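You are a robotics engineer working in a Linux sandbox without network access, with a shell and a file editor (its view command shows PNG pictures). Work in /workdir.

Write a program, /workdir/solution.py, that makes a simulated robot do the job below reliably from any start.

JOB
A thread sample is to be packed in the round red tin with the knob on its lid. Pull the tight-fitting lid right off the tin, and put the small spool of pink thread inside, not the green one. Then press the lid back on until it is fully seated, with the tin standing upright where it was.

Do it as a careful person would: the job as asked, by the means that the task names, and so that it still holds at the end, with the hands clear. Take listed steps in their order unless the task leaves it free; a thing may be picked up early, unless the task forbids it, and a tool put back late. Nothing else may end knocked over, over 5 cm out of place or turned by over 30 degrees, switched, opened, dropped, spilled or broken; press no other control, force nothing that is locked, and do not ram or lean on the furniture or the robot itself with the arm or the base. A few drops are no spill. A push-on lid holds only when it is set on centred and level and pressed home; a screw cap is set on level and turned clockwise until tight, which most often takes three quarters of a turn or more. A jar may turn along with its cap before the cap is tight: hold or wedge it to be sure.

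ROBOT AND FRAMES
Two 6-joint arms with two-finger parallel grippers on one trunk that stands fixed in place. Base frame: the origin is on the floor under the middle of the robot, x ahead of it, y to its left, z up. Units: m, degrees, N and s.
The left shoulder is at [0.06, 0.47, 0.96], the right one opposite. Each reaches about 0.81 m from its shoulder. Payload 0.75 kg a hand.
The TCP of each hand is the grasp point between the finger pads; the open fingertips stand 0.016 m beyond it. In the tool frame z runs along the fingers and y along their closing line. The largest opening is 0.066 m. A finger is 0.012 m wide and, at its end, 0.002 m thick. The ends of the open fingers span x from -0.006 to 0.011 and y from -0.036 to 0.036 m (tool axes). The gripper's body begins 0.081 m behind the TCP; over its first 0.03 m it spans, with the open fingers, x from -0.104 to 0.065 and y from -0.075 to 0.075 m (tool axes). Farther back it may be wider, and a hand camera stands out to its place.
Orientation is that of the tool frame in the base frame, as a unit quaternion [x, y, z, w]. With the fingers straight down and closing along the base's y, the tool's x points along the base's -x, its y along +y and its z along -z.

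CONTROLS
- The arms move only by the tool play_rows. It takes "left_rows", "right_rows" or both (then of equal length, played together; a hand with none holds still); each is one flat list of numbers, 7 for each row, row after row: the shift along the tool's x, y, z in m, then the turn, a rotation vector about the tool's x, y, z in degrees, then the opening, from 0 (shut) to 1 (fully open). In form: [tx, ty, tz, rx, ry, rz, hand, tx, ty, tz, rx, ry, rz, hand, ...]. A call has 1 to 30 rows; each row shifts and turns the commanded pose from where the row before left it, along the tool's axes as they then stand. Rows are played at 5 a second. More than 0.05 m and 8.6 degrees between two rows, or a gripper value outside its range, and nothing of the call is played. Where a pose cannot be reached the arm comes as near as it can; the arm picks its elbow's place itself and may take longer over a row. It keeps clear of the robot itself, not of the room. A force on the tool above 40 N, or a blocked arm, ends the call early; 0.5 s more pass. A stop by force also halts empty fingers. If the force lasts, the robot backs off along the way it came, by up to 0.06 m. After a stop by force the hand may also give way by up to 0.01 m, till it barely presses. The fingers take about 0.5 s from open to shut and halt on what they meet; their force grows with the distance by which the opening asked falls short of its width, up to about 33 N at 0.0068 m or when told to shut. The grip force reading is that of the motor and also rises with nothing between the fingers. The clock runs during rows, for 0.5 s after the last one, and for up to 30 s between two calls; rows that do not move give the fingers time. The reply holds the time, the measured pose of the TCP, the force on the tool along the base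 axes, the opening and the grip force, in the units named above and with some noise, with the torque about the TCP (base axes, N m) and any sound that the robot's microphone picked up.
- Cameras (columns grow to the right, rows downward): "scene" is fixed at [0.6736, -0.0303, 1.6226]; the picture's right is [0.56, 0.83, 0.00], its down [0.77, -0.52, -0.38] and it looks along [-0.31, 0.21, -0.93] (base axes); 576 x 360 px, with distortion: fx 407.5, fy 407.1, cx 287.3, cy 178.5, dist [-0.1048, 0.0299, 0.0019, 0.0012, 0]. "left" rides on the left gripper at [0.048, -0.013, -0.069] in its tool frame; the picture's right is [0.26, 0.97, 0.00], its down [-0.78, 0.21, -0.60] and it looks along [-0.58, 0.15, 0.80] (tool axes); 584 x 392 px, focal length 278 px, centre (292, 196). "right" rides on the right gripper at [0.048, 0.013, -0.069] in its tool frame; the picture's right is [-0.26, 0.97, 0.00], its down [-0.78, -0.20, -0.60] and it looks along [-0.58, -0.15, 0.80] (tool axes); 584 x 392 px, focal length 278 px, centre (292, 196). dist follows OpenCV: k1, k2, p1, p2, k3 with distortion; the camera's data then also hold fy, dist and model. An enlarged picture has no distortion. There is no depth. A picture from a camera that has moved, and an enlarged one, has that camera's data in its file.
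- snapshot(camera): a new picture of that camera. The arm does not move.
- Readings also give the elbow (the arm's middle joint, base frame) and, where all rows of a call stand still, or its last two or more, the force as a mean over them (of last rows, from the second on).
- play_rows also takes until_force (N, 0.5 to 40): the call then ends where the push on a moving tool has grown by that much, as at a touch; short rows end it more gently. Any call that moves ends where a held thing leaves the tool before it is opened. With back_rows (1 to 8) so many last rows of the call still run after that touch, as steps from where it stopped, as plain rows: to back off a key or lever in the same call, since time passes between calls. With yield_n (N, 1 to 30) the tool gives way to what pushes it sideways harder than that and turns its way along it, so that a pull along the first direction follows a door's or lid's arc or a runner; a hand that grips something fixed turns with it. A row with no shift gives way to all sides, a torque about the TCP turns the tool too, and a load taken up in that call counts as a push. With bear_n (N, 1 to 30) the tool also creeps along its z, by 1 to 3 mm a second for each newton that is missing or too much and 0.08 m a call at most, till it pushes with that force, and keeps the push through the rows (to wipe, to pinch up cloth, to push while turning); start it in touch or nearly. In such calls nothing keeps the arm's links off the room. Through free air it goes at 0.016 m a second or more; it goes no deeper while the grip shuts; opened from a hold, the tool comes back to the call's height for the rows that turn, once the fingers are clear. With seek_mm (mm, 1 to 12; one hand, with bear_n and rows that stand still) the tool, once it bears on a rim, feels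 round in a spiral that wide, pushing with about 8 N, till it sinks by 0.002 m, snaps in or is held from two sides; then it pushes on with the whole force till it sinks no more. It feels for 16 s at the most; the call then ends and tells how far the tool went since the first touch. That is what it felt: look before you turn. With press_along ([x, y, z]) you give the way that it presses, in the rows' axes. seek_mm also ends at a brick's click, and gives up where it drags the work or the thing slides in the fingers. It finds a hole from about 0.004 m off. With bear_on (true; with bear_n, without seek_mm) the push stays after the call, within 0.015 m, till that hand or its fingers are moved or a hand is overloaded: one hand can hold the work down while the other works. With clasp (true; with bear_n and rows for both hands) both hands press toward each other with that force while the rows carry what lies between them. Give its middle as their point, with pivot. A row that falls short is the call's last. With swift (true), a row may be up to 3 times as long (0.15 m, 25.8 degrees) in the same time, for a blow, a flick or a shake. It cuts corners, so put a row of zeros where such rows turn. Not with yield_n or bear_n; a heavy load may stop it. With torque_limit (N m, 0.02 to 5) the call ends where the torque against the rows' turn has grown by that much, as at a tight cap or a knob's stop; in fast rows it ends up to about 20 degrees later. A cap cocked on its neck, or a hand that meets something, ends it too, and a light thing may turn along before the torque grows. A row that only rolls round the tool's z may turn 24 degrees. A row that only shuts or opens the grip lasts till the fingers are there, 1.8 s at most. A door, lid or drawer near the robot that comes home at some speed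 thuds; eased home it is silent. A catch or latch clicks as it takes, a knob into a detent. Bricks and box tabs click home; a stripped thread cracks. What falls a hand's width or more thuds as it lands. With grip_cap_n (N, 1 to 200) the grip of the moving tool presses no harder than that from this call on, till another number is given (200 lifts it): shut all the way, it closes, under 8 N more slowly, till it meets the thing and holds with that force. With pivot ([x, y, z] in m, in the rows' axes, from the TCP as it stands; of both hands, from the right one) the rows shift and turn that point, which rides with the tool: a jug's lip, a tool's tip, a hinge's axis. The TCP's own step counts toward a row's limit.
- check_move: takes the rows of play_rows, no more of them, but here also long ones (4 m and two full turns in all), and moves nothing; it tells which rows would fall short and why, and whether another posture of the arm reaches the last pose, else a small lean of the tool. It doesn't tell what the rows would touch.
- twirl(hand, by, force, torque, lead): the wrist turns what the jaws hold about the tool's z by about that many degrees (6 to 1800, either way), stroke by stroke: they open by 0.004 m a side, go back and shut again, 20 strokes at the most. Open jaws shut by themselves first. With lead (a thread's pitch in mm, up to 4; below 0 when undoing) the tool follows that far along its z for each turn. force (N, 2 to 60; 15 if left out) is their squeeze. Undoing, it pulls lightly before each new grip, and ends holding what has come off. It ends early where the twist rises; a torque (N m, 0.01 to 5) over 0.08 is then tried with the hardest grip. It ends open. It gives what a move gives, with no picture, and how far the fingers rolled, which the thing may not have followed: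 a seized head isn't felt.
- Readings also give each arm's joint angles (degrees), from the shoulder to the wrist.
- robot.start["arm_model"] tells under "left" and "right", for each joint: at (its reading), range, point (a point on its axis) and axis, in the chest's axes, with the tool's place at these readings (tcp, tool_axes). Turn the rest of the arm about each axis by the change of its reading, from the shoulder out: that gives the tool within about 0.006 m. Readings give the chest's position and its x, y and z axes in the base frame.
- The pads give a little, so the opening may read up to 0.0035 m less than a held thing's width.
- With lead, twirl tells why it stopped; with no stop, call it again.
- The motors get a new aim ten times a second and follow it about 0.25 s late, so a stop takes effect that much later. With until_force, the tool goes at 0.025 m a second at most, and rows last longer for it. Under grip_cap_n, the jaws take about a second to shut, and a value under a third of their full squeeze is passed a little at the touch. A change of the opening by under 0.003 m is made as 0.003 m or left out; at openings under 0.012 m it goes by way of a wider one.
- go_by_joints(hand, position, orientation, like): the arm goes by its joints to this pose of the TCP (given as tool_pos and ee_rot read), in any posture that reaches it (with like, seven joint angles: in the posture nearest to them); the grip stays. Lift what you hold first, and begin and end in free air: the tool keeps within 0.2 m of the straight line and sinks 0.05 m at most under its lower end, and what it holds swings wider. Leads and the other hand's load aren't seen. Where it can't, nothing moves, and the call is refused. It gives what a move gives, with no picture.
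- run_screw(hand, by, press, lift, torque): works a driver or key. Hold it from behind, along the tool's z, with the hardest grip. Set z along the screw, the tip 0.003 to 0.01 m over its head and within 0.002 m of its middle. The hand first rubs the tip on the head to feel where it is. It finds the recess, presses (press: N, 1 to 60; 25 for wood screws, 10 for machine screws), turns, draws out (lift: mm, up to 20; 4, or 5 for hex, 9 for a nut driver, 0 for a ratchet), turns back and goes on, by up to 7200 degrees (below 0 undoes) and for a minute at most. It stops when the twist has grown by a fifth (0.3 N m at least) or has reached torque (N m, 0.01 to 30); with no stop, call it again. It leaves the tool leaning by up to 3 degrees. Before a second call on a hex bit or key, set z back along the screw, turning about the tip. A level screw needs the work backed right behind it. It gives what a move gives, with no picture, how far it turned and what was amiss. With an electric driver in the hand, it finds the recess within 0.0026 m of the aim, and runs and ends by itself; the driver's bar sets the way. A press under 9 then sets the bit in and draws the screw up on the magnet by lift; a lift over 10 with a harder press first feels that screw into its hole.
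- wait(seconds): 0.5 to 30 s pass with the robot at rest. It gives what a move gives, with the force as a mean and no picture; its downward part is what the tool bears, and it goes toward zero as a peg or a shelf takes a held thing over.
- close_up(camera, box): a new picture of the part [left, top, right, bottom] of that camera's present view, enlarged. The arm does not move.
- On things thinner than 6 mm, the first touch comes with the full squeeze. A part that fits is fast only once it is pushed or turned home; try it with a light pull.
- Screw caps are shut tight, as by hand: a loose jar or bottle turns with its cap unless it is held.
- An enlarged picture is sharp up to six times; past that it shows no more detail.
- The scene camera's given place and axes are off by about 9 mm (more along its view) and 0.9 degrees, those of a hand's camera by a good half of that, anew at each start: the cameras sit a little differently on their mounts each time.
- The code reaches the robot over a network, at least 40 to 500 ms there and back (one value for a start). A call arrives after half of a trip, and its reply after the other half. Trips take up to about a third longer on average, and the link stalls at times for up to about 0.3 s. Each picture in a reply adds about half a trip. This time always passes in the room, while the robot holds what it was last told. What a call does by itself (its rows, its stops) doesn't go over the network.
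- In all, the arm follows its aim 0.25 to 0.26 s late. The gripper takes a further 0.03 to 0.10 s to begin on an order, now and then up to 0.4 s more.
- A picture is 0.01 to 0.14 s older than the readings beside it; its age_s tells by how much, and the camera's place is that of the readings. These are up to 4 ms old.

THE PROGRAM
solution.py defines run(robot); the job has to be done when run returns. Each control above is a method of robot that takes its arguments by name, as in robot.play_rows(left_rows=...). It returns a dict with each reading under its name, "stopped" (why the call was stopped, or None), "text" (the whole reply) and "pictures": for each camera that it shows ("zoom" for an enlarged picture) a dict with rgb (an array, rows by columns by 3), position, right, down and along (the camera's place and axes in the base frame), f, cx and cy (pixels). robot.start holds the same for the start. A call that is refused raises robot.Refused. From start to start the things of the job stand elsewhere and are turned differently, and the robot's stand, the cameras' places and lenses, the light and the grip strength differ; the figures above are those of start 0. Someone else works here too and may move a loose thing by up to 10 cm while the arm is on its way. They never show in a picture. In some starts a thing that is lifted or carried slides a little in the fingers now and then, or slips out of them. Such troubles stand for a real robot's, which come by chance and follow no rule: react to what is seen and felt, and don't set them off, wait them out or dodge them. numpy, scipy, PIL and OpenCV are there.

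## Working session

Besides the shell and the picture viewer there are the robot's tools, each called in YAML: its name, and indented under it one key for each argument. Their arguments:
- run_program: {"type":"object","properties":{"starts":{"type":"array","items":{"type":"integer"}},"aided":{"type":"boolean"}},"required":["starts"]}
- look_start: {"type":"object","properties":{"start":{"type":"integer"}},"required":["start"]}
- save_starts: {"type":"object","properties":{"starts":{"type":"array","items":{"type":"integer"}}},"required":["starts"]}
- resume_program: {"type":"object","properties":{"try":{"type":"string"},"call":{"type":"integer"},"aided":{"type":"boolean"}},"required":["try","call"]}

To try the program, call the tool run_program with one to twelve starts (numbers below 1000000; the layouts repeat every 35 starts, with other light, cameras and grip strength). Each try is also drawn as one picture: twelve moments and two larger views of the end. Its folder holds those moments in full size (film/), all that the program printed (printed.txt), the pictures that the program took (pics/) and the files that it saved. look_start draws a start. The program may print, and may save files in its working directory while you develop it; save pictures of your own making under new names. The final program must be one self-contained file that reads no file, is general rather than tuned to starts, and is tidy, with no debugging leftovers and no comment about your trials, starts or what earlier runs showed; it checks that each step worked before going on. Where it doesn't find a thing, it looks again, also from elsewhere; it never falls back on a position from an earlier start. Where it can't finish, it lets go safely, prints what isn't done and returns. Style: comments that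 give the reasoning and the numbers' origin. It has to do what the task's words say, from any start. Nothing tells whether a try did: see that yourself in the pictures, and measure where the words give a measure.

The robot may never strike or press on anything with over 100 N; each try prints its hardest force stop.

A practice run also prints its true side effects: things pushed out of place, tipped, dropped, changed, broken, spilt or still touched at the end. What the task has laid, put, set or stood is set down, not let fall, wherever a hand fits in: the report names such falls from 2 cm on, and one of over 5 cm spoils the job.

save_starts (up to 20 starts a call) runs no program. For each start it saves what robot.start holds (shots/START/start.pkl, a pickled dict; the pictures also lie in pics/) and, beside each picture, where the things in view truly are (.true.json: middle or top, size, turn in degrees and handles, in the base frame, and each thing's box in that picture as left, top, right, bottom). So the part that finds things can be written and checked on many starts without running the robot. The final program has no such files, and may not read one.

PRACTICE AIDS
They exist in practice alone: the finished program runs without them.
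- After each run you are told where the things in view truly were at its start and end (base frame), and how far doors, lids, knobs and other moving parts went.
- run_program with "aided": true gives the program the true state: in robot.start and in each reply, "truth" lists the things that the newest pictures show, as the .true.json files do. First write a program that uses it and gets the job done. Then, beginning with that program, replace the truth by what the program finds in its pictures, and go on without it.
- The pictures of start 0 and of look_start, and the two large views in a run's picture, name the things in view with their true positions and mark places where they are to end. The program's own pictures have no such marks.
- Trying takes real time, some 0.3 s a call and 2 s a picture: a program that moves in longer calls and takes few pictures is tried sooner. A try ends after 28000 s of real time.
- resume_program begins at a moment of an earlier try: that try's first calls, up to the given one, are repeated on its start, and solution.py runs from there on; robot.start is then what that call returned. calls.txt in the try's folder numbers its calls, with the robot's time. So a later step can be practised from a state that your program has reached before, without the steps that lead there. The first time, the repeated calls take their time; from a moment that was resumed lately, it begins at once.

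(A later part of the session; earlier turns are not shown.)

```bash
cd /workdir && cat dev.py recl.py dv.py; ls runs | tail -20
```

```text
# ---------------- development only ----------------
import pickle as _pk, traceback as _tb, functools as _ft, builtins as _bi
np.set_printoptions(precision=1, suppress=True, linewidth=200)
_OUT = open('out.txt', 'w')
def P(*a):
    _bi.print(*a, file=_OUT); _OUT.flush()
def print(*a):
    _bi.print(*[str(x)[:110] for x in a]); P('PRINT', *a)
class Rec:
    def __init__(s, robot):
        s._r = robot; s.Refused = robot.Refused; s.start = robot.start; s.log = []; s.tag = ''; s.state = None; s.tru = {}; s.green = None; s.t = 0
        s._keep('start', {}, robot.start)
    def _keep(s, name, kw, rep):
        d = {k: v for k, v in rep.items() if k not in ('pictures',)}
        if 'truth' in d:
            d['truth'] = [t for t in d['truth'] if t['name'] in ('trimmings tin', 'lid', 'thread spool')]
            for t in d['truth']:
                if t['name'] != 'thread spool': s.tru[t['name'][:3]] = t
            if s.green is None and s.tru: s.green = np.array(list(s.tru.values())[0]['centre']) + [0, -.35, 0]
            for t in d['truth']:
                if t['name'] == 'thread spool' and s.green is not None and apart(t['centre'], s.green) > .012: s.tru['sp'] = t
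        d['pictures'] = {c: {**p, 'rgb': cv2.imencode('.jpg', p['rgb'][..., ::-1], [1, 97])[1]} for c, p in rep.get('pictures', {}).items()}
        if 't' in rep: s.t = rep['t']; s.state = {k: v for k, v in rep.items() if k not in ('pictures', 'text', 'truth', 'arm_model')}
        s.log.append(dict(call=name, kw=kw, rep=d, tag=s.tag, state=s.state, tru=dict(s.tru)))
    def __getattr__(s, name):
        f = getattr(s._r, name)
        def g(**kw):
            rep = f(**kw); s._keep(name, kw, rep); return rep
        return g
    def c(s, k): return np.array(s.tru[k]['centre']) if k in s.tru else np.full(3, np.nan)
    def rel(s):
        if 'lid' not in s.tru or 'tri' not in s.tru: return ''
        return f"tin {s.c('tri')*1000} lid-tin {(s.c('lid')-s.c('tri'))*1000-[0,0,33]} tilt {s.tru['lid']['tilt']}"
_R = None; _STACK = []
def _wrap(owner, name, after):
    f = owner[name] if isinstance(owner, dict) else getattr(owner, name)
    def g(*a, **k):
        out = f(*a, **k); after(out, *a, **k); return out
    if isinstance(owner, dict): owner[name] = g
    else: setattr(owner, name, g)
def _step(name):
    f = getattr(Job, name)
    def g(*a, **k):
        P(f'== {name} t={_R.t} call={len(_R.log)}'); _STACK.append(name); _R.tag = name
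        try: return f(*a, **k)
        finally: _STACK.pop(); _R.tag = _STACK[-1] if _STACK else ''
    setattr(Job, name, g)
for _n in ('find_lid', 'find_rim', 'find_spool', 'take_lid', 'see_held_lid', 'lay_lid_aside', 'close_tin', 'pack_spool', 'recover'): _step(_n)
def _mv(out, a, tcp, axes, step=0, free=True):
    P(f"  mv {a.name[0]} {a.tcp*1000} e {(a.tcp-tcp)*1000} r {np.degrees(Rotation.from_matrix(a.axes@axes.T).magnitude()):.1f} F {a.reply[a.name+'_wrist_force']} w {a.width}", _R.rel() if a.opening == 0 and a.width < .022 else '')
_wrap(Arm, 'move', _mv)
_wrap(Arm, 'press', lambda o, a, f: P(f"  press {f} {a.sounds.split()} {a.tcp*1000} F {a.reply[a.name+'_wrist_force']} d {np.degrees(a.command-a.joints)}", _R.rel()))
_wrap(Arm, 'anchor', lambda o, a, *x: P(f"  anchor {a.name[0]} {a.tcp*1000}"))
_wrap(Arm, 'let_go', lambda o, a, *x: P(f"  let go {a.sounds.split()}", _R.rel(), _R.tru.get('sp',{}).get('tilt')))
_wrap(Arm, 'lower', lambda o, a, *x: P(f"  lowered {o*1000:.1f}"))
_wrap(Arm, 'take', lambda o, a, *x: P(f"  took w {a.width} {a.tcp*1000}"))
_wrap(globals(), 'fit_disc', lambda o, v, g, is_lid, *a, **k: P(f"  [{len(_R.log)-1}] fit {'lid' if is_lid else 'rim'} {o[0].centre*1000} n {np.degrees(o[0].normal[:2])} sup {o[1]:.2f} vs true {(o[0].centre-_R.c('lid' if is_lid else 'tri'))*1000+[0,0,2 if is_lid else -30]}"))
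_wrap(globals(), 'find_spools', lambda o, v, c, *a: P(f"  [{len(_R.log)-1}] {c}", *[f"{s.centre*1000} {'UL'[int(s.axis[2]<.5)]} {s.match:.2f} vs {(s.centre-_R.c('sp'))*1000 if c=='pink' else ''};" for s in o if s.match > .55]) if o or c == 'pink' else 0)
_wrap(Job, 'plan_spool', lambda o, j: P(f"  plan {o.arm.name} tilt {slope(-o.pick_axes[:,2]):.0f} swing {np.degrees(np.arctan2(-o.pick_axes[0,1],o.pick_axes[1,1]))-o.arm.heading(j.spool.centre):.0f} place {o.place*1000} rel {(o.place-j.tin)*1000}"))
_wrap(Job, 'lid_spot', lambda o, j, t: P(f"  spot rel {(o-j.tin)*1000} tilt {t}"))
_run = run
def run(robot):
    global _R
    _R = Rec(robot)
    try: _run(_R)
    except Exception:
        P(_tb.format_exc()); _bi.print('CRASH', _tb.format_exc()[-300:])
    finally:
        P('END t', _R.t, _R.rel()); _pk.dump(_R.log, open('rec.pkl', 'wb'))
import pickle,cv2,numpy as np,glob,sys
def load(run):
    L=pickle.load(open(f'runs/{run}/rec.pkl','rb'))
    for e in L:
        for p in e['rep']['pictures'].values(): p['rgb']=cv2.imdecode(p['rgb'],1)[...,::-1 if 'tru' in e else 1].copy()
    return L
def shots(run):
    return [(e['tag'],c,p,e) for e in load(run) for c,p in e['rep']['pictures'].items()]
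def mont(ims,fn='pics/m.png',cols=4,scale=.75,labels=None):
    ims=[cv2.resize(i,None,fx=scale,fy=scale,interpolation=cv2.INTER_AREA if scale<1 else cv2.INTER_CUBIC) for i in ims]
    w=max(i.shape[1] for i in ims);h=max(i.shape[0] for i in ims)
    M=np.zeros((h*((len(ims)+cols-1)//cols),w*cols,3),np.uint8)
    for k,i in enumerate(ims):
        y,x=k//cols*h,k%cols*w; M[y:y+i.shape[0],x:x+i.shape[1]]=i
        if labels: cv2.putText(M,str(labels[k]),(x+3,y+14),0,.5,(0,255,255),1)
    cv2.imwrite(fn,M[...,::-1])
# offline helpers
import pickle,json,time
exec(open('src/a_head.py').read()+open('src/b_vision.py').read()+open('src/c_spool.py').read())
from recl import *
np.set_printoptions(precision=1,suppress=True,linewidth=190)
def pose(st,h): return np.array(st[h+'_tool_pos']),Rotation.from_quat(st[h+'_ee_rot']).as_matrix(),st[h+'_gripper_width']
def handview(pic,st,h,off,white=None):
    p,R,w=pose(st,h); v=View(pic,white); v.origin=v.origin+R@off
    for f in finger_outlines(w): v.hide(p+f@R.T)
    return v
def start(s): return pickle.load(open(f'shots/{s}/start.pkl','rb'))
def truth(s):
    A={}
    for c in('scene','left','right'):
        for t in json.load(open(f'shots/{s}/pics/000_{c}.true.json'))['things']: A[(t['name'],tuple(t['centre']))]=t
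    tin=[np.array(k[1]) for k in A if k[0] in('trimmings tin','lid')][0]
    sp=[np.array(k[1]) for k in A if k[0]=='thread spool' and abs(k[1][1]-tin[1]+.35)+abs(k[1][0]-tin[0])>.005]
    return tin,sp[0] if sp else None
005_start8
005_start9
006_start0
006_start2
007_start19
008_start0
008_start12
008_start18
008_start28
009_start0
009_start12
009_start18
009_start28
010_start0
010_start18
011_start0
012_start0
012_start18
012_start28
012_start9
```

run_program:
  starts: [1,2,3,4,5,6,7,8,10,11,12,13]
  aided: true

```text
start 1: the program ran to its end; ended at 320 s after 147 calls; force stops 0; side effects: none; picture: runs/013_start1/film.png
truly, at the start (base frame, m): trimmings tin middle [0.455, 0.209, 0.78], turned -90.0 degrees; thread spool middle [0.381, -0.095, 0.771], turned 52.0 degrees; lid middle [0.455, 0.209, 0.813], turned -90.0 degrees; thread spool middle [0.455, -0.141, 0.771], turned -90.0 degrees; birch stick middle [0.676, 0.382, 0.757], turned -152.0 degrees; frosted pine cone middle [0.687, 0.457, 0.765], turned -90.0 degrees; frosted cone pick middle [0.695, 0.412, 0.773], turned -90.0 degrees; birch stick middle [0.713, 0.402, 0.756], turned -152.0 degrees; frosted pine cone middle [0.723, 0.366, 0.77], turned -90.0 degrees; frosted pine cone middle [0.747, 0.453, 0.774], turned -90.0 degrees
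truly, at the end (base frame, m): trimmings tin middle [0.456, 0.212, 0.78], turned -90.0 degrees; mug middle [0.415, -0.65, 0.797], turned -110.0 degrees; lid middle [0.456, 0.212, 0.813], turned -91.0 degrees; teaspoon middle [0.5, -0.715, 0.757], turned -2.0 degrees
truly, parts that move: planner front cover turns from -2 (shut) to 190 (open) degrees: 184.8 at the start, 184.8 to 184.8 on the way, 184.8 at the end; planner back cover turns from 0 (shut) to 190 (open) degrees: 184.8 at the start, 184.8 to 184.8 on the way, 184.8 at the end; top right pedestal drawer slides from 0 (shut) to 393 (open) mm: 0 at the start, 0 to 0 on the way, 0 at the end
Trying again, because the spool is no longer where it was seen.
done

start 2: the program ran to its end; ended at 205 s after 108 calls; force stops 0; side effects: none; picture: runs/013_start2/film.png
truly, at the start (base frame, m): trimmings tin middle [0.405, 0.012, 0.78], turned -90.0 degrees; thread spool middle [0.318, -0.141, 0.771], turned -71.0 degrees; lid middle [0.405, 0.012, 0.813], turned -90.0 degrees; thread spool middle [0.405, -0.338, 0.771], turned -90.0 degrees; birch stick middle [0.626, 0.282, 0.757], turned -152.0 degrees; card list page middle [0.698, 0.086, 0.758], its own corners [[0.576, 0.176, 0.754], [0.584, -0.004, 0.762], [0.819, 0.007, 0.763], [0.811, 0.187, 0.754]], 100% lying open; cards divider middle [0.699, 0.087, 0.757], its own corners [[0.577, 0.174, 0.753], [0.587, -0.006, 0.762], [0.821, 0.007, 0.762], [0.811, 0.187, 0.753]], 100% lying open; frosted cone pick middle [0.645, 0.312, 0.773], turned -90.0 degrees; card list page middle [0.7, 0.085, 0.758], its own corners [[0.577, 0.173, 0.753], [0.588, -0.006, 0.762], [0.823, 0.009, 0.762], [0.811, 0.188, 0.753]], 100%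 lying open; frosted pine cone middle [0.672, 0.266, 0.77], turned -90.0 degrees
truly, at the end (base frame, m): trimmings tin middle [0.406, 0.014, 0.78], turned -90.0 degrees; mug middle [0.365, -0.75, 0.797], turned -110.0 degrees; thread spool middle [0.405, -0.338, 0.771], turned -90.0 degrees
truly, parts that move: planner front cover turns from -2 (shut) to 190 (open) degrees: 184.8 at the start, 184.8 to 184.8 on the way, 184.8 at the end; planner back cover turns from 0 (shut) to 190 (open) degrees: 184.8 at the start, 184.8 to 184.8 on the way, 184.8 at the end
done

start 3: the program ran to its end; ended at 178 s after 102 calls; force stops 0; side effects: none; picture: runs/013_start3/film.png
truly, at the start (base frame, m): trimmings tin middle [0.505, 0.266, 0.78], turned -90.0 degrees; thread spool middle [0.414, 0.125, 0.771], turned 68.0 degrees; thread spool middle [0.505, -0.084, 0.771], turned -90.0 degrees; lid middle [0.505, 0.266, 0.813], turned -90.0 degrees
truly, at the end (base frame, m): trimmings tin middle [0.506, 0.269, 0.78], turned -90.0 degrees; mug middle [0.465, -0.65, 0.797], turned -110.0 degrees; lid middle [0.506, 0.269, 0.813], turned -91.0 degrees
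truly, parts that move: planner front cover turns from -2 (shut) to 190 (open) degrees: 184.8 at the start, 184.8 to 184.8 on the way, 184.8 at the end; planner back cover turns from 0 (shut) to 190 (open) degrees: 184.8 at the start, 184.8 to 184.8 on the way, 184.8 at the end
done

start 4: the program ran to its end; ended at 201 s after 105 calls; force stops 0; side effects: none; picture: runs/013_start4/film.png
truly, at the start (base frame, m): trimmings tin middle [0.455, 0.127, 0.78], turned -90.0 degrees; thread spool middle [0.43, -0.01, 0.771], turned 178.0 degrees; lid middle [0.455, 0.127, 0.813], turned -90.0 degrees; thread spool middle [0.455, -0.223, 0.771], turned -90.0 degrees; birch stick middle [0.676, 0.282, 0.757], turned -152.0 degrees; frosted cone pick middle [0.695, 0.312, 0.773], turned -90.0 degrees; frosted pine cone middle [0.687, 0.357, 0.765], turned -90.0 degrees; frosted pine cone middle [0.723, 0.266, 0.77], turned -90.0 degrees; birch stick middle [0.713, 0.302, 0.756], turned -152.0 degrees; frosted pine cone middle [0.747, 0.353, 0.774], turned -90.0 degrees; pine sprig middle [0.762, 0.284, 0.768], turned -89.0 degrees; wool pompom middle [0.762, 0.248, 0.764], turned -89.0 degrees; wool pompom middle [0.764, 0.313, 0.763], turned -90.0 degrees; mini bauble middle [0.79, 0.262, 0.767], turned -102.0 degrees; mini bauble middle [0.793, 0.293, 0.767], turned -102.0 degrees; pine sprig middle [0.787, 0.229, 0.768], turned -90.0 degrees
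truly, at the end (base frame, m): trimmings tin middle [0.457, 0.127, 0.78], turned -90.0 degrees; mug middle [0.415, -0.75, 0.797], turned -110.0 degrees; thread spool middle [0.455, -0.223, 0.771], turned -90.0 degrees
truly, parts that move: planner front cover turns from -2 (shut) to 190 (open) degrees: 184.8 at the start, 184.8 to 184.8 on the way, 184.8 at the end; planner back cover turns from 0 (shut) to 190 (open) degrees: 184.8 at the start, 184.8 to 184.8 on the way, 184.8 at the end
done

start 5: the program ran to its end; ended at 211 s after 104 calls; force stops 0; side effects: none; picture: runs/013_start5/film.png
truly, at the start (base frame, m): trimmings tin middle [0.455, 0.045, 0.78], turned -90.0 degrees; thread spool middle [0.439, -0.182, 0.771], turned -145.0 degrees; lid middle [0.455, 0.045, 0.813], turned -90.0 degrees; thread spool middle [0.455, -0.305, 0.771], turned -90.0 degrees
truly, at the end (base frame, m): trimmings tin middle [0.453, 0.048, 0.78], turned -90.0 degrees; mug middle [0.415, -0.7, 0.797], turned -110.0 degrees; thread spool middle [0.455, -0.305, 0.771], turned -90.0 degrees; teaspoon middle [0.5, -0.765, 0.757], turned -2.0 degrees
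truly, parts that move: planner front cover turns from -2 (shut) to 190 (open) degrees: 184.8 at the start, 184.8 to 184.8 on the way, 184.8 at the end; planner back cover turns from 0 (shut) to 190 (open) degrees: 184.8 at the start, 184.8 to 184.8 on the way, 184.8 at the end; top right pedestal drawer slides from 0 (shut) to 393 (open) mm: 0 at the start, 0 to 0 on the way, 0 at the end
done

start 6: the program ran to its end; ended at 330 s after 176 calls; force stops 0; side effects: none; picture: runs/013_start6/film.png
truly, at the start (base frame, m): trimmings tin middle [0.455, 0.064, 0.78], turned -90.0 degrees; thread spool middle [0.575, -0.161, 0.771], turned -147.0 degrees; lid middle [0.455, 0.064, 0.813], turned -90.0 degrees; thread spool middle [0.455, -0.286, 0.771], turned -90.0 degrees
truly, at the end (base frame, m): trimmings tin middle [0.456, 0.065, 0.78], turned -90.0 degrees; mug middle [0.415, -0.7, 0.797], turned -110.0 degrees; thread spool middle [0.455, -0.286, 0.771], turned -90.0 degrees; teaspoon middle [0.5, -0.765, 0.757], turned -2.0 degrees
truly, parts that move: planner front cover turns from -2 (shut) to 190 (open) degrees: 184.8 at the start, 184.8 to 184.8 on the way, 184.8 at the end; planner back cover turns from 0 (shut) to 190 (open) degrees: 184.8 at the start, 184.8 to 184.8 on the way, 184.8 at the end
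Trying again, because the spool is no longer where it was seen.
done

start 7: the program ran to its end; ended at 198 s after 105 calls; force stops 0; side effects: none; picture: runs/013_start7/film.png
truly, at the start (base frame, m): trimmings tin middle [0.405, 0.265, 0.78], turned -90.0 degrees; thread spool middle [0.461, -0.034, 0.771], turned 86.0 degrees; thread spool middle [0.405, -0.085, 0.771], turned -90.0 degrees; lid middle [0.405, 0.265, 0.813], turned -90.0 degrees; birch stick middle [0.626, 0.382, 0.757], turned -152.0 degrees; frosted cone pick middle [0.645, 0.412, 0.773], turned -90.0 degrees; frosted pine cone middle [0.637, 0.457, 0.765], turned -90.0 degrees; frosted pine cone middle [0.672, 0.366, 0.77], turned -90.0 degrees; birch stick middle [0.663, 0.402, 0.756], turned -152.0 degrees; frosted pine cone middle [0.697, 0.453, 0.774], turned -90.0 degrees
truly, at the end (base frame, m): mug middle [0.365, -0.65, 0.797], turned -110.0 degrees; lid middle [0.405, 0.265, 0.813], turned -90.0 degrees; teaspoon middle [0.45, -0.715, 0.757], turned -2.0 degrees
truly, parts that move: planner front cover turns from -2 (shut) to 190 (open) degrees: 184.8 at the start, 184.8 to 184.8 on the way, 184.8 at the end; planner back cover turns from 0 (shut) to 190 (open) degrees: 184.8 at the start, 184.8 to 184.8 on the way, 184.8 at the end
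done

start 8: the program ran to its end; ended at 381 s after 198 calls; force stops 0; side effects: recipe page was pushed out of place; picture: runs/013_start8/film.png
truly, at the start (base frame, m): trimmings tin middle [0.455, -0.056, 0.78], turned -90.0 degrees; thread spool middle [0.524, -0.208, 0.771], turned 156.0 degrees; lid middle [0.455, -0.056, 0.813], turned -90.0 degrees; thread spool middle [0.455, -0.406, 0.771], turned -90.0 degrees
truly, at the end (base frame, m): trimmings tin middle [0.462, -0.063, 0.78], turned -89.0 degrees; mug middle [0.415, -0.7, 0.797], turned -110.0 degrees; thread spool middle [0.455, -0.406, 0.771], turned -90.0 degrees
truly, parts that move: planner back cover turns from 0 (shut) to 190 (open) degrees: 184.8 at the start, 184.8 to 184.8 on the way, 184.8 at the end; planner front cover turns from -2 (shut) to 190 (open) degrees: 184.8 at the start, 184.8 to 184.8 on the way, 184.8 at the end; second right pedestal drawer slides from 0 (shut) to 393 (open) mm: 0 at the start, 0 to 0 on the way, 0 at the end; punch lever turns from 0 (shut) to 24 (open) degrees: -0 at the start, -0 to -0 on the way, -0 at the end; punch dies slides from 0 (shut) to 7 (open) mm: -0 at the start, -0 to -0 on the way, -0 at the end; lamp switch slides from 0 (shut) to 8 (open) mm: 8 at the start, 8 to 8 on the way, 8 at the end
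Trying again, because the lid does not slip over the rim.
done

start 10: the program ran to its end; ended at 222 s after 105 calls; force stops 0; side effects: none; picture: runs/013_start10/film.png
truly, at the start (base frame, m): trimmings tin middle [0.455, 0.041, 0.78], turned -90.0 degrees; thread spool middle [0.559, -0.168, 0.771], turned 148.0 degrees; lid middle [0.455, 0.041, 0.813], turned -90.0 degrees; thread spool middle [0.455, -0.309, 0.771], turned -90.0 degrees
truly, at the end (base frame, m): mug middle [0.415, -0.65, 0.797], turned -110.0 degrees; thread spool middle [0.455, -0.309, 0.771], turned -90.0 degrees; teaspoon middle [0.5, -0.715, 0.757], turned -2.0 degrees
truly, parts that move: planner back cover turns from 0 (shut) to 190 (open) degrees: 184.8 at the start, 184.8 to 184.8 on the way, 184.8 at the end; planner front cover turns from -2 (shut) to 190 (open) degrees: 184.8 at the start, 184.8 to 184.8 on the way, 184.8 at the end
done

start 11: the program ran to its end; ended at 201 s after 102 calls; force stops 0; side effects: none; picture: runs/013_start11/film.png
truly, at the start (base frame, m): trimmings tin middle [0.455, 0.238, 0.78], turned -90.0 degrees; thread spool middle [0.503, -0.044, 0.771], turned -72.0 degrees; thread spool middle [0.455, -0.112, 0.771], turned -90.0 degrees; lid middle [0.455, 0.238, 0.813], turned -90.0 degrees; birch stick middle [0.676, 0.382, 0.757], turned -152.0 degrees
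truly, at the end (base frame, m): trimmings tin middle [0.458, 0.24, 0.78], turned -91.0 degrees; mug middle [0.415, -0.65, 0.797], turned -110.0 degrees; lid middle [0.458, 0.24, 0.813], turned -90.0 degrees; teaspoon middle [0.5, -0.715, 0.757], turned -2.0 degrees
truly, parts that move: planner front cover turns from -2 (shut) to 190 (open) degrees: 184.8 at the start, 184.8 to 184.8 on the way, 184.8 at the end; planner back cover turns from 0 (shut) to 190 (open) degrees: 184.8 at the start, 184.8 to 184.8 on the way, 184.8 at the end
done

start 12: the program ran to its end; ended at 196 s after 106 calls; force stops 0; side effects: none; picture: runs/013_start12/film.png
truly, at the start (base frame, m): trimmings tin middle [0.455, 0.037, 0.78], turned -90.0 degrees; thread spool middle [0.374, -0.087, 0.771], turned -161.0 degrees; lid middle [0.455, 0.037, 0.813], turned -90.0 degrees; thread spool middle [0.455, -0.313, 0.771], turned -90.0 degrees
truly, at the end (base frame, m): mug middle [0.415, -0.7, 0.797], turned -110.0 degrees; thread spool middle [0.455, -0.313, 0.771], turned -90.0 degrees; teaspoon middle [0.5, -0.765, 0.757], turned -2.0 degrees
truly, parts that move: planner front cover turns from -2 (shut) to 190 (open) degrees: 184.8 at the start, 184.8 to 184.8 on the way, 184.8 at the end; planner back cover turns from 0 (shut) to 190 (open) degrees: 184.8 at the start, 184.8 to 184.8 on the way, 184.8 at the end
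done

start 13: the program ran to its end; ended at 245 s after 129 calls; force stops 0; side effects: none; picture: runs/013_start13/film.png
truly, at the start (base frame, m): trimmings tin middle [0.455, 0.086, 0.78], turned -90.0 degrees; thread spool middle [0.51, -0.06, 0.771], turned -120.0 degrees; lid middle [0.455, 0.086, 0.813], turned -90.0 degrees; thread spool middle [0.455, -0.264, 0.771], turned -90.0 degrees
truly, at the end (base frame, m): trimmings tin middle [0.455, 0.086, 0.78], turned -90.0 degrees; mug middle [0.415, -0.75, 0.797], turned -110.0 degrees; thread spool middle [0.455, -0.264, 0.771], turned -90.0 degrees; plywood plaque middle [0.58, 0.66, 0.752], turned -87.0 degrees
truly, parts that move: planner front cover turns from -2 (shut) to 190 (open) degrees: 184.8 at the start, 184.8 to 184.8 on the way, 184.8 at the end; planner back cover turns from 0 (shut) to 190 (open) degrees: 184.8 at the start, 184.8 to 184.8 on the way, 184.8 at the end
done
```

```bash
cd /workdir && cat > summ.sh <<'E'
#!/bin/sh
for d in runs/$1_start*; do echo "$d: $(grep END $d/out.txt) | $(grep -c press $d/out.txt) presses $(grep 'let go' $d/out.txt | tail -1 | cut -c1-40)"; done
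E
chmod +x summ.sh; ./summ.sh 013; cut -c1-190 runs/013_start8/out.txt | head -150
```

```text
runs/013_start1: END t 320.3 tin [456. 212. 780.] lid-tin [ 0.  0. -0.] tilt 0 | 2 presses   let go ['snap'] tin [456. 212. 780.] l
runs/013_start10: END t 221.4 tin [453.  42. 780.] lid-tin [ 2.  0. -0.] tilt 0 | 2 presses   let go ['snap'] tin [453.  42. 780.] l
runs/013_start11: END t 200.7 tin [458. 240. 780.] lid-tin [ 0.  0. -0.] tilt 0 | 2 presses   let go ['snap'] tin [458. 240. 780.] l
runs/013_start12: END t 196.2 tin [456.  38. 780.] lid-tin [ 0.  0. -0.] tilt 0 | 2 presses   let go ['snap'] tin [456.  38. 780.] l
runs/013_start13: END t 244.5 tin [455.  86. 780.] lid-tin [ 0.  0. -0.] tilt 0 | 2 presses   let go ['snap'] tin [455.  86. 780.] l
runs/013_start2: END t 205.4 tin [406.  14. 780.] lid-tin [ 0.  0. -0.] tilt 0 | 2 presses   let go ['snap'] tin [406.  14. 780.] l
runs/013_start3: END t 178.2 tin [506. 269. 780.] lid-tin [ 0.  0. -0.] tilt 0 | 2 presses   let go ['snap'] tin [506. 269. 780.] l
runs/013_start4: END t 200.6 tin [457. 127. 780.] lid-tin [ 0.  0. -0.] tilt 0 | 2 presses   let go ['snap'] tin [457. 127. 780.] l
runs/013_start5: END t 211.2 tin [453.  48. 780.] lid-tin [ 0.  0. -0.] tilt 0 | 2 presses   let go ['snap'] tin [453.  48. 780.] l
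runs/013_start6: END t 329.8 tin [456.  65. 780.] lid-tin [ 0.  0. -0.] tilt 0 | 2 presses   let go ['snap'] tin [456.  65. 780.] l
runs/013_start7: END t 198.1 tin [405. 265. 780.] lid-tin [ 0.  0. -0.] tilt 0 | 2 presses   let go ['snap'] tin [405. 265. 780.] l
runs/013_start8: END t 380.7 tin [462. -63. 780.] lid-tin [ 0.  0. -0.] tilt 0 | 14 presses   let go ['snap'] tin [462. -63. 780.] l
  anchor l [ 271.4  516.7 1026.6]
  anchor r [ 271.8 -516.4 1027. ]
== lay_lid_aside t=4.3 call=3
== find_lid t=4.3 call=3
  mv r [432.6 -72.2 928.4] e [ 1.5 -0.7 -2.6] r 0.3 F [-20.3, -21.6, -6.9] w 0.066 
  [5] fit lid [458.5 -58.7 809.6] n [0.  1.7] sup 0.97 vs true [ 3.5 -2.7 -1.4]
== find_spool t=10.7 call=6
  mv r [ 306.9 -337.5 1035.5] e [-2.2 -1.7  8.1] r 1.3 F [9.6, 6.1, 5.1] w 0.066 
  [7] green [ 467.6 -404.   768.6] U 0.68 vs ;
  [7] pink [ 530.7 -200.6  770.4] U 0.83 vs [ 6.7  7.4 -0.6];
  mv r [ 473.3 -233.8  919.6] e [ 0.3 -0.2  1.4] r 0.4 F [-13.9, -9.5, -2.6] w 0.066 
  [9] pink [ 527.  -206.1  770.5] U 0.90 vs [ 3.   1.9 -0.5];
  spot rel [ 120.  -434.8  -45. ] tilt 5
== take_lid t=19.9 call=10
  mv r [457.3 -57.7 899.9] e [ 0.7 -0.4 -1.1] r 0.3 F [-21.0, -23.4, -4.0] w 0.066 
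  [11] fit lid [459.1 -55.9 810.1] n [0.2 0.1] sup 0.97 vs true [ 4.1  0.1 -0.9]
  mv r [458.3 -55.2 856.5] e [-2.1 -0.5 -4.8] r 0.8 F [-8.4, -9.8, 2.0] w 0.066 
  [13] fit lid [458.7 -56.2 811.7] n [-0.1 -0.1] sup 0.95 vs true [ 3.7 -0.2  0.7]
  mv r [461.1 -52.4 837.8] e [ 0.3  1.5 -1.5] r 0.3 F [7.4, 8.3, 5.3] w 0.066 
  [15] fit lid [458.6 -56.7 811.2] n [-0.1 -0. ] sup 0.93 vs true [ 3.6 -0.7  0.2]
  mv r [460.6 -53.1 831.4] e [-0.7  0.8  0.1] r 0.3 F [-10.3, -10.7, 2.2] w 0.066 
  took w 0.019 [460.7 -53.5 831.1]
  mv r [460.7 -54.1 842.3] e [ 0.  -0.6 -8.8] r 1.0 F [-6.1, -6.2, -8.6] w 0.019 tin [454. -56. 780.] lid-tin [ 0. -1. 11.] tilt 1
  mv r [459.7 -55.  854.8] e [ -1.   -0.9 -10.2] r 1.0 F [-4.4, -4.3, -9.4] w 0.019 tin [454. -56. 780.] lid-tin [-1. -2. 24.] tilt 2
== see_held_lid t=36.1 call=20
  [20] fit lid [456.  -58.3 835. ] n [1.5 1.2] sup 0.89 vs true [ 3.  -0.3 -0. ]
  mv r [ 584.6 -488.7  866.8] e [1.8 1.7 1.8] r 0.3 F [-22.8, 1.0, -2.5] w 0.0187 tin [454. -56. 780.] lid-tin [ 125. -433.   34.] tilt 0
  mv r [ 584.5 -490.2  849.6] e [1.7 0.2 2.8] r 0.2 F [5.8, -0.8, 5.0] w 0.0187 tin [454. -56. 780.] lid-tin [ 125. -435.   17.] tilt 1
  mv r [ 583.9 -490.5  829. ] e [ 1.1 -0.1  2.2] r 0.2 F [6.1, 0.6, 3.8] w 0.0187 tin [454. -56. 780.] lid-tin [ 124. -435.   -4.] tilt 1
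  mv r [ 583.6 -490.5  808.7] e [ 0.8 -0.1  1.9] r 0.2 F [5.7, 0.8, 4.5] w 0.0187 tin [454. -56. 780.] lid-tin [ 124. -435.  -24.] tilt 1
  mv r [ 583.4 -490.5  795.5] e [ 0.6 -0.1  2.5] r 0.3 F [6.0, 0.1, 4.3] w 0.0187 tin [454. -56. 780.] lid-tin [ 124. -435.  -37.] tilt 1
  mv r [ 583.1 -490.5  789.2] e [ 0.3 -0.1  1.2] r 0.3 F [-0.2, -0.3, 4.3] w 0.0187 tin [454. -56. 780.] lid-tin [ 123. -435.  -44.] tilt 0
  mv r [ 583.8 -489.6  786.9] e [1.  0.8 3.9] r 0.4 F [4.1, -1.0, 7.6] w 0.0187 tin [454. -56. 780.] lid-tin [ 124. -434.  -46.] tilt 0
  mv r [ 584.5 -489.5  786.4] e [1.7 0.9 8.4] r 0.5 F [-6.1, 0.3, 13.2] w 0.0187 tin [454. -56. 780.] lid-tin [ 125. -434.  -46.] tilt 0
  lowered 1.4
  mv r [ 584.3 -488.   858.5] e [-0.3 -1.8 -6.5] r 0.8 F [-3.6, 0.1, -9.0] w 0.066 
  let go ['pop'] tin [454. -56. 780.] lid-tin [ 124. -449.  -46.] tilt 0 0
== lay_lid_aside t=63.8 call=33
== find_lid t=63.8 call=33
  mv r [ 584.  -488.1  862.4] e [-0.3 -0.1 -2.6] r 0.1 F [-1.9, 0.1, -8.9] w 0.066 
  mv r [ 566.7 -489.7  885. ] e [ 1.1 -0.2  0. ] r 0.3 F [0.3, 1.2, -7.0] w 0.066 
  [35] fit lid [ 581.3 -504.7  765.5] n [ 0.2 -0.3] sup 0.97 vs true [3.3 0.3 0.5]
== pack_spool t=67.6 call=36
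== find_spool t=67.6 call=36
  mv r [ 470.6 -237.9  922.5] e [1.6 1.  4.2] r 0.5 F [16.2, 8.8, -0.6] w 0.066 
  [37] pink [ 526.7 -205.8  770.2] U 0.90 vs [ 2.7  2.2 -0.8];
  plan right tilt 15 swing -0 place [466.9 -48.1 786.5] rel [  8.3   8.6 -23.5]
== find_rim t=72.2 call=38
  mv r [448.6 -68.7 929.8] e [ 0.6 -1.   0.8] r 0.2 F [-19.7, -21.3, -5.6] w 0.066 
  [39] fit rim [458.4 -55.9 808.3] n [-0.1  0. ] sup 0.97 vs true [ 4.4  0.1 -1.7]
  mv r [ 488.8 -226.3  895.6] e [0.1 1.  0.9] r 0.2 F [14.8, 9.3, -1.7] w 0.066 
  [42] pink [ 526.1 -206.7  770.4] U 0.91 vs [ 2.1  1.3 -0.6];
  mv r [ 514.5 -212.4  853.3] e [1.4 1.7 2.4] r 0.4 F [-7.8, -3.6, 2.3] w 0.053 
  [44] pink [ 525.2 -207.8  770.5] U 0.92 vs [ 1.2  0.2 -0.5];
  mv r [ 522.2 -210.3  813.7] e [ 0.4 -0.6  1.2] r 0.2 F [-16.7, -8.4, 3.4] w 0.053 
  [46] pink [ 524.9 -208.2  771.1] U 0.94 vs [ 0.9 -0.2  0.1];
  mv r [ 527.6 -205.7  784.5] e [-0.7  0.6  0.4] r 0.2 F [-16.0, -9.6, 4.0] w 0.053 
  [48] pink [ 524.9 -208.3  771.5] U 0.96 vs [ 0.9 -0.3  0.5];
  took w 0.0223 [ 529.2 -204.6  784.9]
  mv r [ 527.8 -205.4  862.1] e [-1.4 -0.8 -2.9] r 0.7 F [-1.4, -2.2, -9.2] w 0.0223 
  mv r [470.6 -44.9 862.8] e [-0.1 -0.7 -2.2] r 0.6 F [-18.9, -19.9, -2.1] w 0.0223 
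  mv r [471.2 -43.5 843.3] e [0.5 0.7 0.5] r 0.3 F [6.5, 4.8, 5.6] w 0.0223 
  mv r [470.4 -43.4 823.9] e [-0.3  0.8  1.1] r 0.3 F [4.3, 3.9, 5.2] w 0.0223 
  mv r [470.7 -42.6 804.2] e [-0.   1.6  1.4] r 0.3 F [3.9, 4.0, 4.3] w 0.0223 
  mv r [470.3 -43.2 797.2] e [-0.4  1.   1.3] r 0.4 F [2.7, 2.6, 5.0] w 0.0223 
  mv r [470.  -43.3 790.8] e [-0.7  0.9 -0.1] r 0.4 F [0.8, 0.6, 3.4] w 0.0223 
  mv r [470.7 -42.8 787.9] e [-0.   1.4  2. ] r 0.4 F [-0.4, -0.4, 8.2] w 0.0223 
  mv r [472.1 -41.4 787.9] e [1.4 2.8 7. ] r 0.8 F [5.4, 6.4, 9.3] w 0.0223 
  lowered 0.0
  mv r [470.5 -43.3 860.1] e [-0.7 -1.1 -4.9] r 0.4 F [0.2, -1.1, -9.2] w 0.0533 
  let go ['pop'] tin [454. -56. 780.] lid-tin [ 124. -449.  -46.] tilt 0 0
== pack_spool t=117.3 call=63
== find_spool t=117.3 call=63
  mv r [421.2 -96.5 919.7] e [ 0.5 -0.5  0.8] r 0.3 F [13.2, 15.9, -2.3] w 0.066 
  [64] pink [471.9 -38.2 770.4] U 0.88 vs [ 3.9  4.8 -4.6];
== close_tin t=120.1 call=65
== find_rim t=120.1 call=65
  mv r [447.2 -66.1 928.8] e [-0.7  0.7  1.5] r 0.2 F [-13.6, -16.1, -2.5] w 0.066 
  [66] fit rim [458.2 -55.8 808.4] n [-0.1  0. ] sup 0.97 vs true [ 4.2  0.2 -1.6]
  mv r [459.5 -55.  869.6] e [1.  0.4 1. ] r 0.4 F [-19.0, -18.7, -0.8] w 0.066 
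  [68] fit rim [457.7 -56.7 809. ] n [-0.   0.1] sup 0.96 vs true [ 3.7 -0.7 -1. ]
== find_lid t=125.5 call=69
  mv r [ 567.9 -504.4  886.3] e [-0.4 -0.5  0.8] r 0.3 F [-22.6, 1.5, -1.3] w 0.066 
  [70] fit lid [ 580.9 -504.5  765.6] n [ 0.3 -0.4] sup 0.97 vs true [2.9 0.5 0.6]
== take_lid t=131.5 call=71
  mv r [ 578.1 -504.5  864. ] e [-0.3  0.4 -1. ] r 0.2 F [7.9, 0.0, 5.7] w 0.066 
  mv r [ 578.6 -504.5  856.8] e [0.2 0.4 1.2] r 0.2 F [5.8, 0.4, 6.0] w 0.066 
  [73] fit lid [ 580.1 -504.9  765.6] n [ 0.  -0.4] sup 0.97 vs true [2.1 0.1 0.6]
  mv r [ 581.7 -505.2  817.9] e [0.2 0.1 2.1] r 0.1 F [6.1, 0.4, 5.3] w 0.066 
  [75] fit lid [ 579.4 -504.7  765.9] n [-0.1 -0.3] sup 0.95 vs true [1.4 0.3 0.9]
  mv r [ 581.2 -505.3  792.1] e [-1.5 -0.2 -2.1] r 0.2 F [8.8, 0.7, 4.0] w 0.066 
  [77] fit lid [ 579.5 -504.7  766.2] n [-0.2 -0.2] sup 0.92 vs true [1.5 0.3 1.2]
  mv r [ 584.3 -504.4  787.4] e [0.9 0.6 0.9] r 0.4 F [-13.4, -1.2, 4.7] w 0.066 
  took w 0.0187 [ 584.5 -504.   786.9]
  mv r [ 582.8 -503.7  803.9] e [-1.6  0.4 -3. ] r 0.3 F [-1.5, 0.2, -9.4] w 0.0187 tin [454. -56. 780.] lid-tin [ 122. -448.  -29.] tilt 0
  mv r [ 581.4 -503.5  862.1] e [-1.4  0.2 -2.9] r 0.3 F [-2.6, 0.7, -9.4] w 0.0187 tin [454. -56. 780.] lid-tin [ 121. -447.   30.] tilt 1
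  mv r [461.  -52.4 863.9] e [-0.1  0.7 -1.1] r 0.3 F [-11.7, -13.2, 0.6] w 0.0187 tin [454. -56. 780.] lid-tin [ 0.  0. 32.] tilt 0
== see_held_lid t=157.5 call=84
  [84] fit lid [457.1 -56.1 843.9] n [ 0.6 -0.2] sup 0.93 vs true [ 3.1 -0.1  0.9]
  mv r [461.5 -51.8 852.1] e [0.2 1.1 1.1] r 0.2 F [0.3, -0.7, 4.1] w 0.0187 tin [454. -56. 780.] lid-tin [ 1.  1. 21.] tilt 0
  mv r [462.8 -50.5 844.1] e [1.5 2.4 6.1] r 0.7 F [15.8, 16.3, 13.8] w 0.0187 tin [454. -56. 780.] lid-tin [ 2.  2. 13.] tilt 1
  mv r [462.7 -49.4 841.4] e [1.4 3.5 8.4] r 1.1 F [12.6, 15.3, 14.0] w 0.019 tin [454. -56. 780.] lid-tin [ 2.  3. 10.] tilt 4
  mv r [463.4 -49.1 840.2] e [ 2.1  3.8 12.2] r 1.6 F [9.2, 13.1, 16.3] w 0.019 tin [454. -56. 780.] lid-tin [3. 4. 8.] tilt 6
  lowered 10.2
  press 14 [] [463.6 -49.1 839.8] F [5.9, 8.8, 17.6] d [-0.  -0.9  0.5  0.  -0.5 -0.2] tin [454. -56. 780.] lid-tin [3. 3. 8.] tilt 6
  press 3 [] [463.3 -50.4 838.4] F [-0.3, -0.7, 7.5] d [ 0.2 -1.   0.4 -0.1 -0.6  0.1] tin [454. -56. 780.] lid-tin [3. 2. 7.] tilt 6
  mv r [461.  -52.6 852.2] e [ -2.3  -2.2 -12.8] r 1.8 F [-3.4, -2.7, -9.8] w 0.019 tin [453. -58. 780.] lid-tin [ 1.  1. 21.] tilt 7
  anchor r [463.5 -49.5 864.4]
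== see_held_lid t=173.2 call=93
  [93] fit lid [460.2 -53.3 843.9] n [3.1 4.6] sup 0.93 vs true [ 3.2 -0.3 -0.1]
  mv r [459.  -55.7 847.5] e [-0.9 -1.1 -4.4] r 0.3 F [19.3, 20.7, -3.6] w 0.019 tin [453. -58. 780.] lid-tin [ 1.  0. 16.] tilt 0
  mv r [460.3 -54.6 843.9] e [0.4 0.  5. ] r 0.5 F [8.4, 8.2, 8.3] w 0.019 tin [453. -58. 780.] lid-tin [ 2.  1. 12.] tilt 1
  mv r [460.7 -54.6 841.5] e [0.8 0.  7.6] r 0.9 F [7.0, 7.7, 9.3] w 0.019 tin [453. -58. 780.] lid-tin [ 2.  1. 10.] tilt 3
  mv r [460.9 -54.3 840.3] e [ 1.   0.3 11.4] r 1.0 F [-7.4, -9.2, 8.3] w 0.019 tin [453. -58. 780.] lid-tin [2. 2. 8.] tilt 4
  lowered 9.4
  press 14 [] [461.5 -53.3 838.1] F [-2.2, -3.3, 18.6] d [ 0.2 -0.9 -0.3 -0.1 -0.1  0.1] tin [453. -57. 780.] lid-tin [3. 1. 6.] tilt 5
  press 3 [] [461.4 -53.2 838.2] F [-8.0, -9.9, 9.3] d [ 0.1 -1.  -0.2  0.  -0.3 -0.1] tin [453. -57. 780.] lid-tin [3. 1. 6.] tilt 5
  mv r [458.6 -54.8 849.7] e [ -2.8  -1.6 -15.3] r 1.7 F [-1.6, -3.9, -10.3] w 0.019 tin [451. -59. 780.] lid-tin [ 1.  1. 18.] tilt 7
  anchor r [460.2 -51.8 865. ]
== see_held_lid t=188.7 call=102
  [102] fit lid [457.2 -54.5 844.1] n [3.8 3. ] sup 0.93 vs true [ 3.2 -0.5 -0.9]
  mv r [461.5 -56.4 850.9] e [-0.8 -1.3 -1.2] r 0.2 F [17.7, 19.3, -4.0] w 0.019 tin [451. -59. 780.] lid-tin [ 7.  1. 19.] tilt 0
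  mv r [462.8 -55.9 846. ] e [ 0.5 -0.8  6.9] r 0.2 F [-4.8, -4.2, 8.3] w 0.019 tin [451. -59. 780.] lid-tin [ 7.  1. 14.] tilt 0
  mv r [464.4 -54.2 846.5] e [ 2.1  0.9 12.4] r 1.0 F [3.0, 3.1, 12.5] w 0.019 tin [451. -59. 780.] lid-tin [ 9.  3. 14.] tilt 0
  lowered 15.4
  press 14 [] [466.1 -52.6 845.6] F [3.4, 3.1, 15.9] d [ 0.1 -0.9 -0.   0.1 -0.1  0.1] tin [451. -59. 780.] lid-tin [11.  5. 13.] tilt 1
  press 3 [] [465.  -53.5 845.2] F [-3.7, -5.4, 8.6] d [ 0.1 -0.9 -0.  -0.1 -0.2 -0.1] tin [451. -59. 780.] lid-tin [10.  4. 13.] tilt 1
  mv r [460.7 -56.2 848.8] e [ -4.3  -2.7 -16.2] r 1.7 F [-2.2, -1.2, -9.6] w 0.019 tin [451. -59. 780.] lid-tin [ 5.  1. 17.] tilt 3
  anchor r [462.4 -54.3 861.1]
== see_held_lid t=202.4 call=110
  [110] fit lid [461.1 -55.7 839.5] n [1.2 0.9] sup 0.93 vs true [ 3.1  0.3 -0.5]
  mv r [457.8 -52.1 852.6] e [-0.8  0.5 -0.1] r 0.3 F [16.7, 18.2, -4.1] w 0.019 tin [451. -59. 780.] lid-tin [ 3.  5. 21.] tilt 0
  mv r [459.3 -51.1 847. ] e [0.7 1.5 7.3] r 0.9 F [3.2, 3.0, 10.0] w 0.019 tin [451. -59. 780.] lid-tin [ 5.  6. 15.] tilt 1
  mv r [460.  -50.5 846.6] e [ 1.4  2.1 11.9] r 1.3 F [5.8, 7.1, 13.9] w 0.019 tin [451. -59. 780.] lid-tin [ 6.  7. 14.] tilt 1
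  lowered 14.9
  press 14 [] [461.4 -49.3 846. ] F [4.6, 5.8, 17.5] d [-0.1 -0.9 -0.3  0.2 -0.1 -0.2] tin [451. -59. 780.] lid-tin [ 7.  8. 14.] tilt 0
  press 3 [] [460.4 -50.2 845.6] F [-1.5, -0.8, 8.0] d [-0.1 -1.  -0.1  0.2 -0.4 -0.2] tin [451. -59. 780.] lid-tin [ 6.  7. 14.] tilt 1
  mv r [456.6 -53.9 849.2] e [ -3.8  -3.7 -15.8] r 2.3 F [-1.9, -2.3, -10.1] w 0.019 tin [451. -59. 780.] lid-tin [ 2.  3. 17.] tilt 3
  anchor r [460.3 -50.4 865.1]
== see_held_lid t=215.9 call=118
  [118] fit lid [459.5 -51.5 843.5] n [-0.   0.5] sup 0.93 vs true [ 2.5  0.5 -0.5]
  mv r [455.4 -55.7 853.2] e [-0.1  0.1  0.7] r 0.3 F [16.1, 18.7, -4.6] w 0.019 tin [451. -59. 780.] lid-tin [ 1.  2. 21.] tilt 1
  mv r [456.2 -55.  847.3] e [0.7 0.8 7.8] r 0.8 F [2.7, 2.9, 10.3] w 0.019 tin [451. -59. 780.] lid-tin [ 2.  3. 15.] tilt 1
  mv r [457.2 -53.5 847.4] e [ 1.7  2.3 12.9] r 1.5 F [1.4, 1.2, 12.5] w 0.019 tin [451. -59. 780.] lid-tin [ 3.  4. 15.] tilt 1
  lowered 15.9
  press 14 [] [459.  -51.7 846. ] F [-0.4, 0.4, 18.2] d [ 0.  -0.9 -0.3  0.1 -0.1  0.1] tin [451. -59. 780.] lid-tin [ 5.  6. 14.] tilt 0
  press 3 [] [457.7 -52.5 845.7] F [-0.4, 0.1, 7.8] d [-0.  -0.9 -0.2  0.  -0.6  0.1] tin [451. -59. 780.] lid-tin [ 4.  5. 13.] tilt 1
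  mv r [454.1 -57.2 849.2] e [ -3.6  -4.7 -15.8] r 2.6 F [-3.5, -2.8, -10.5] w 0.019 tin [451. -59. 780.] lid-tin [-1.  0. 17.] tilt 3
  anchor r [457.  -52.9 865.1]
== see_held_lid t=229.6 call=126
```

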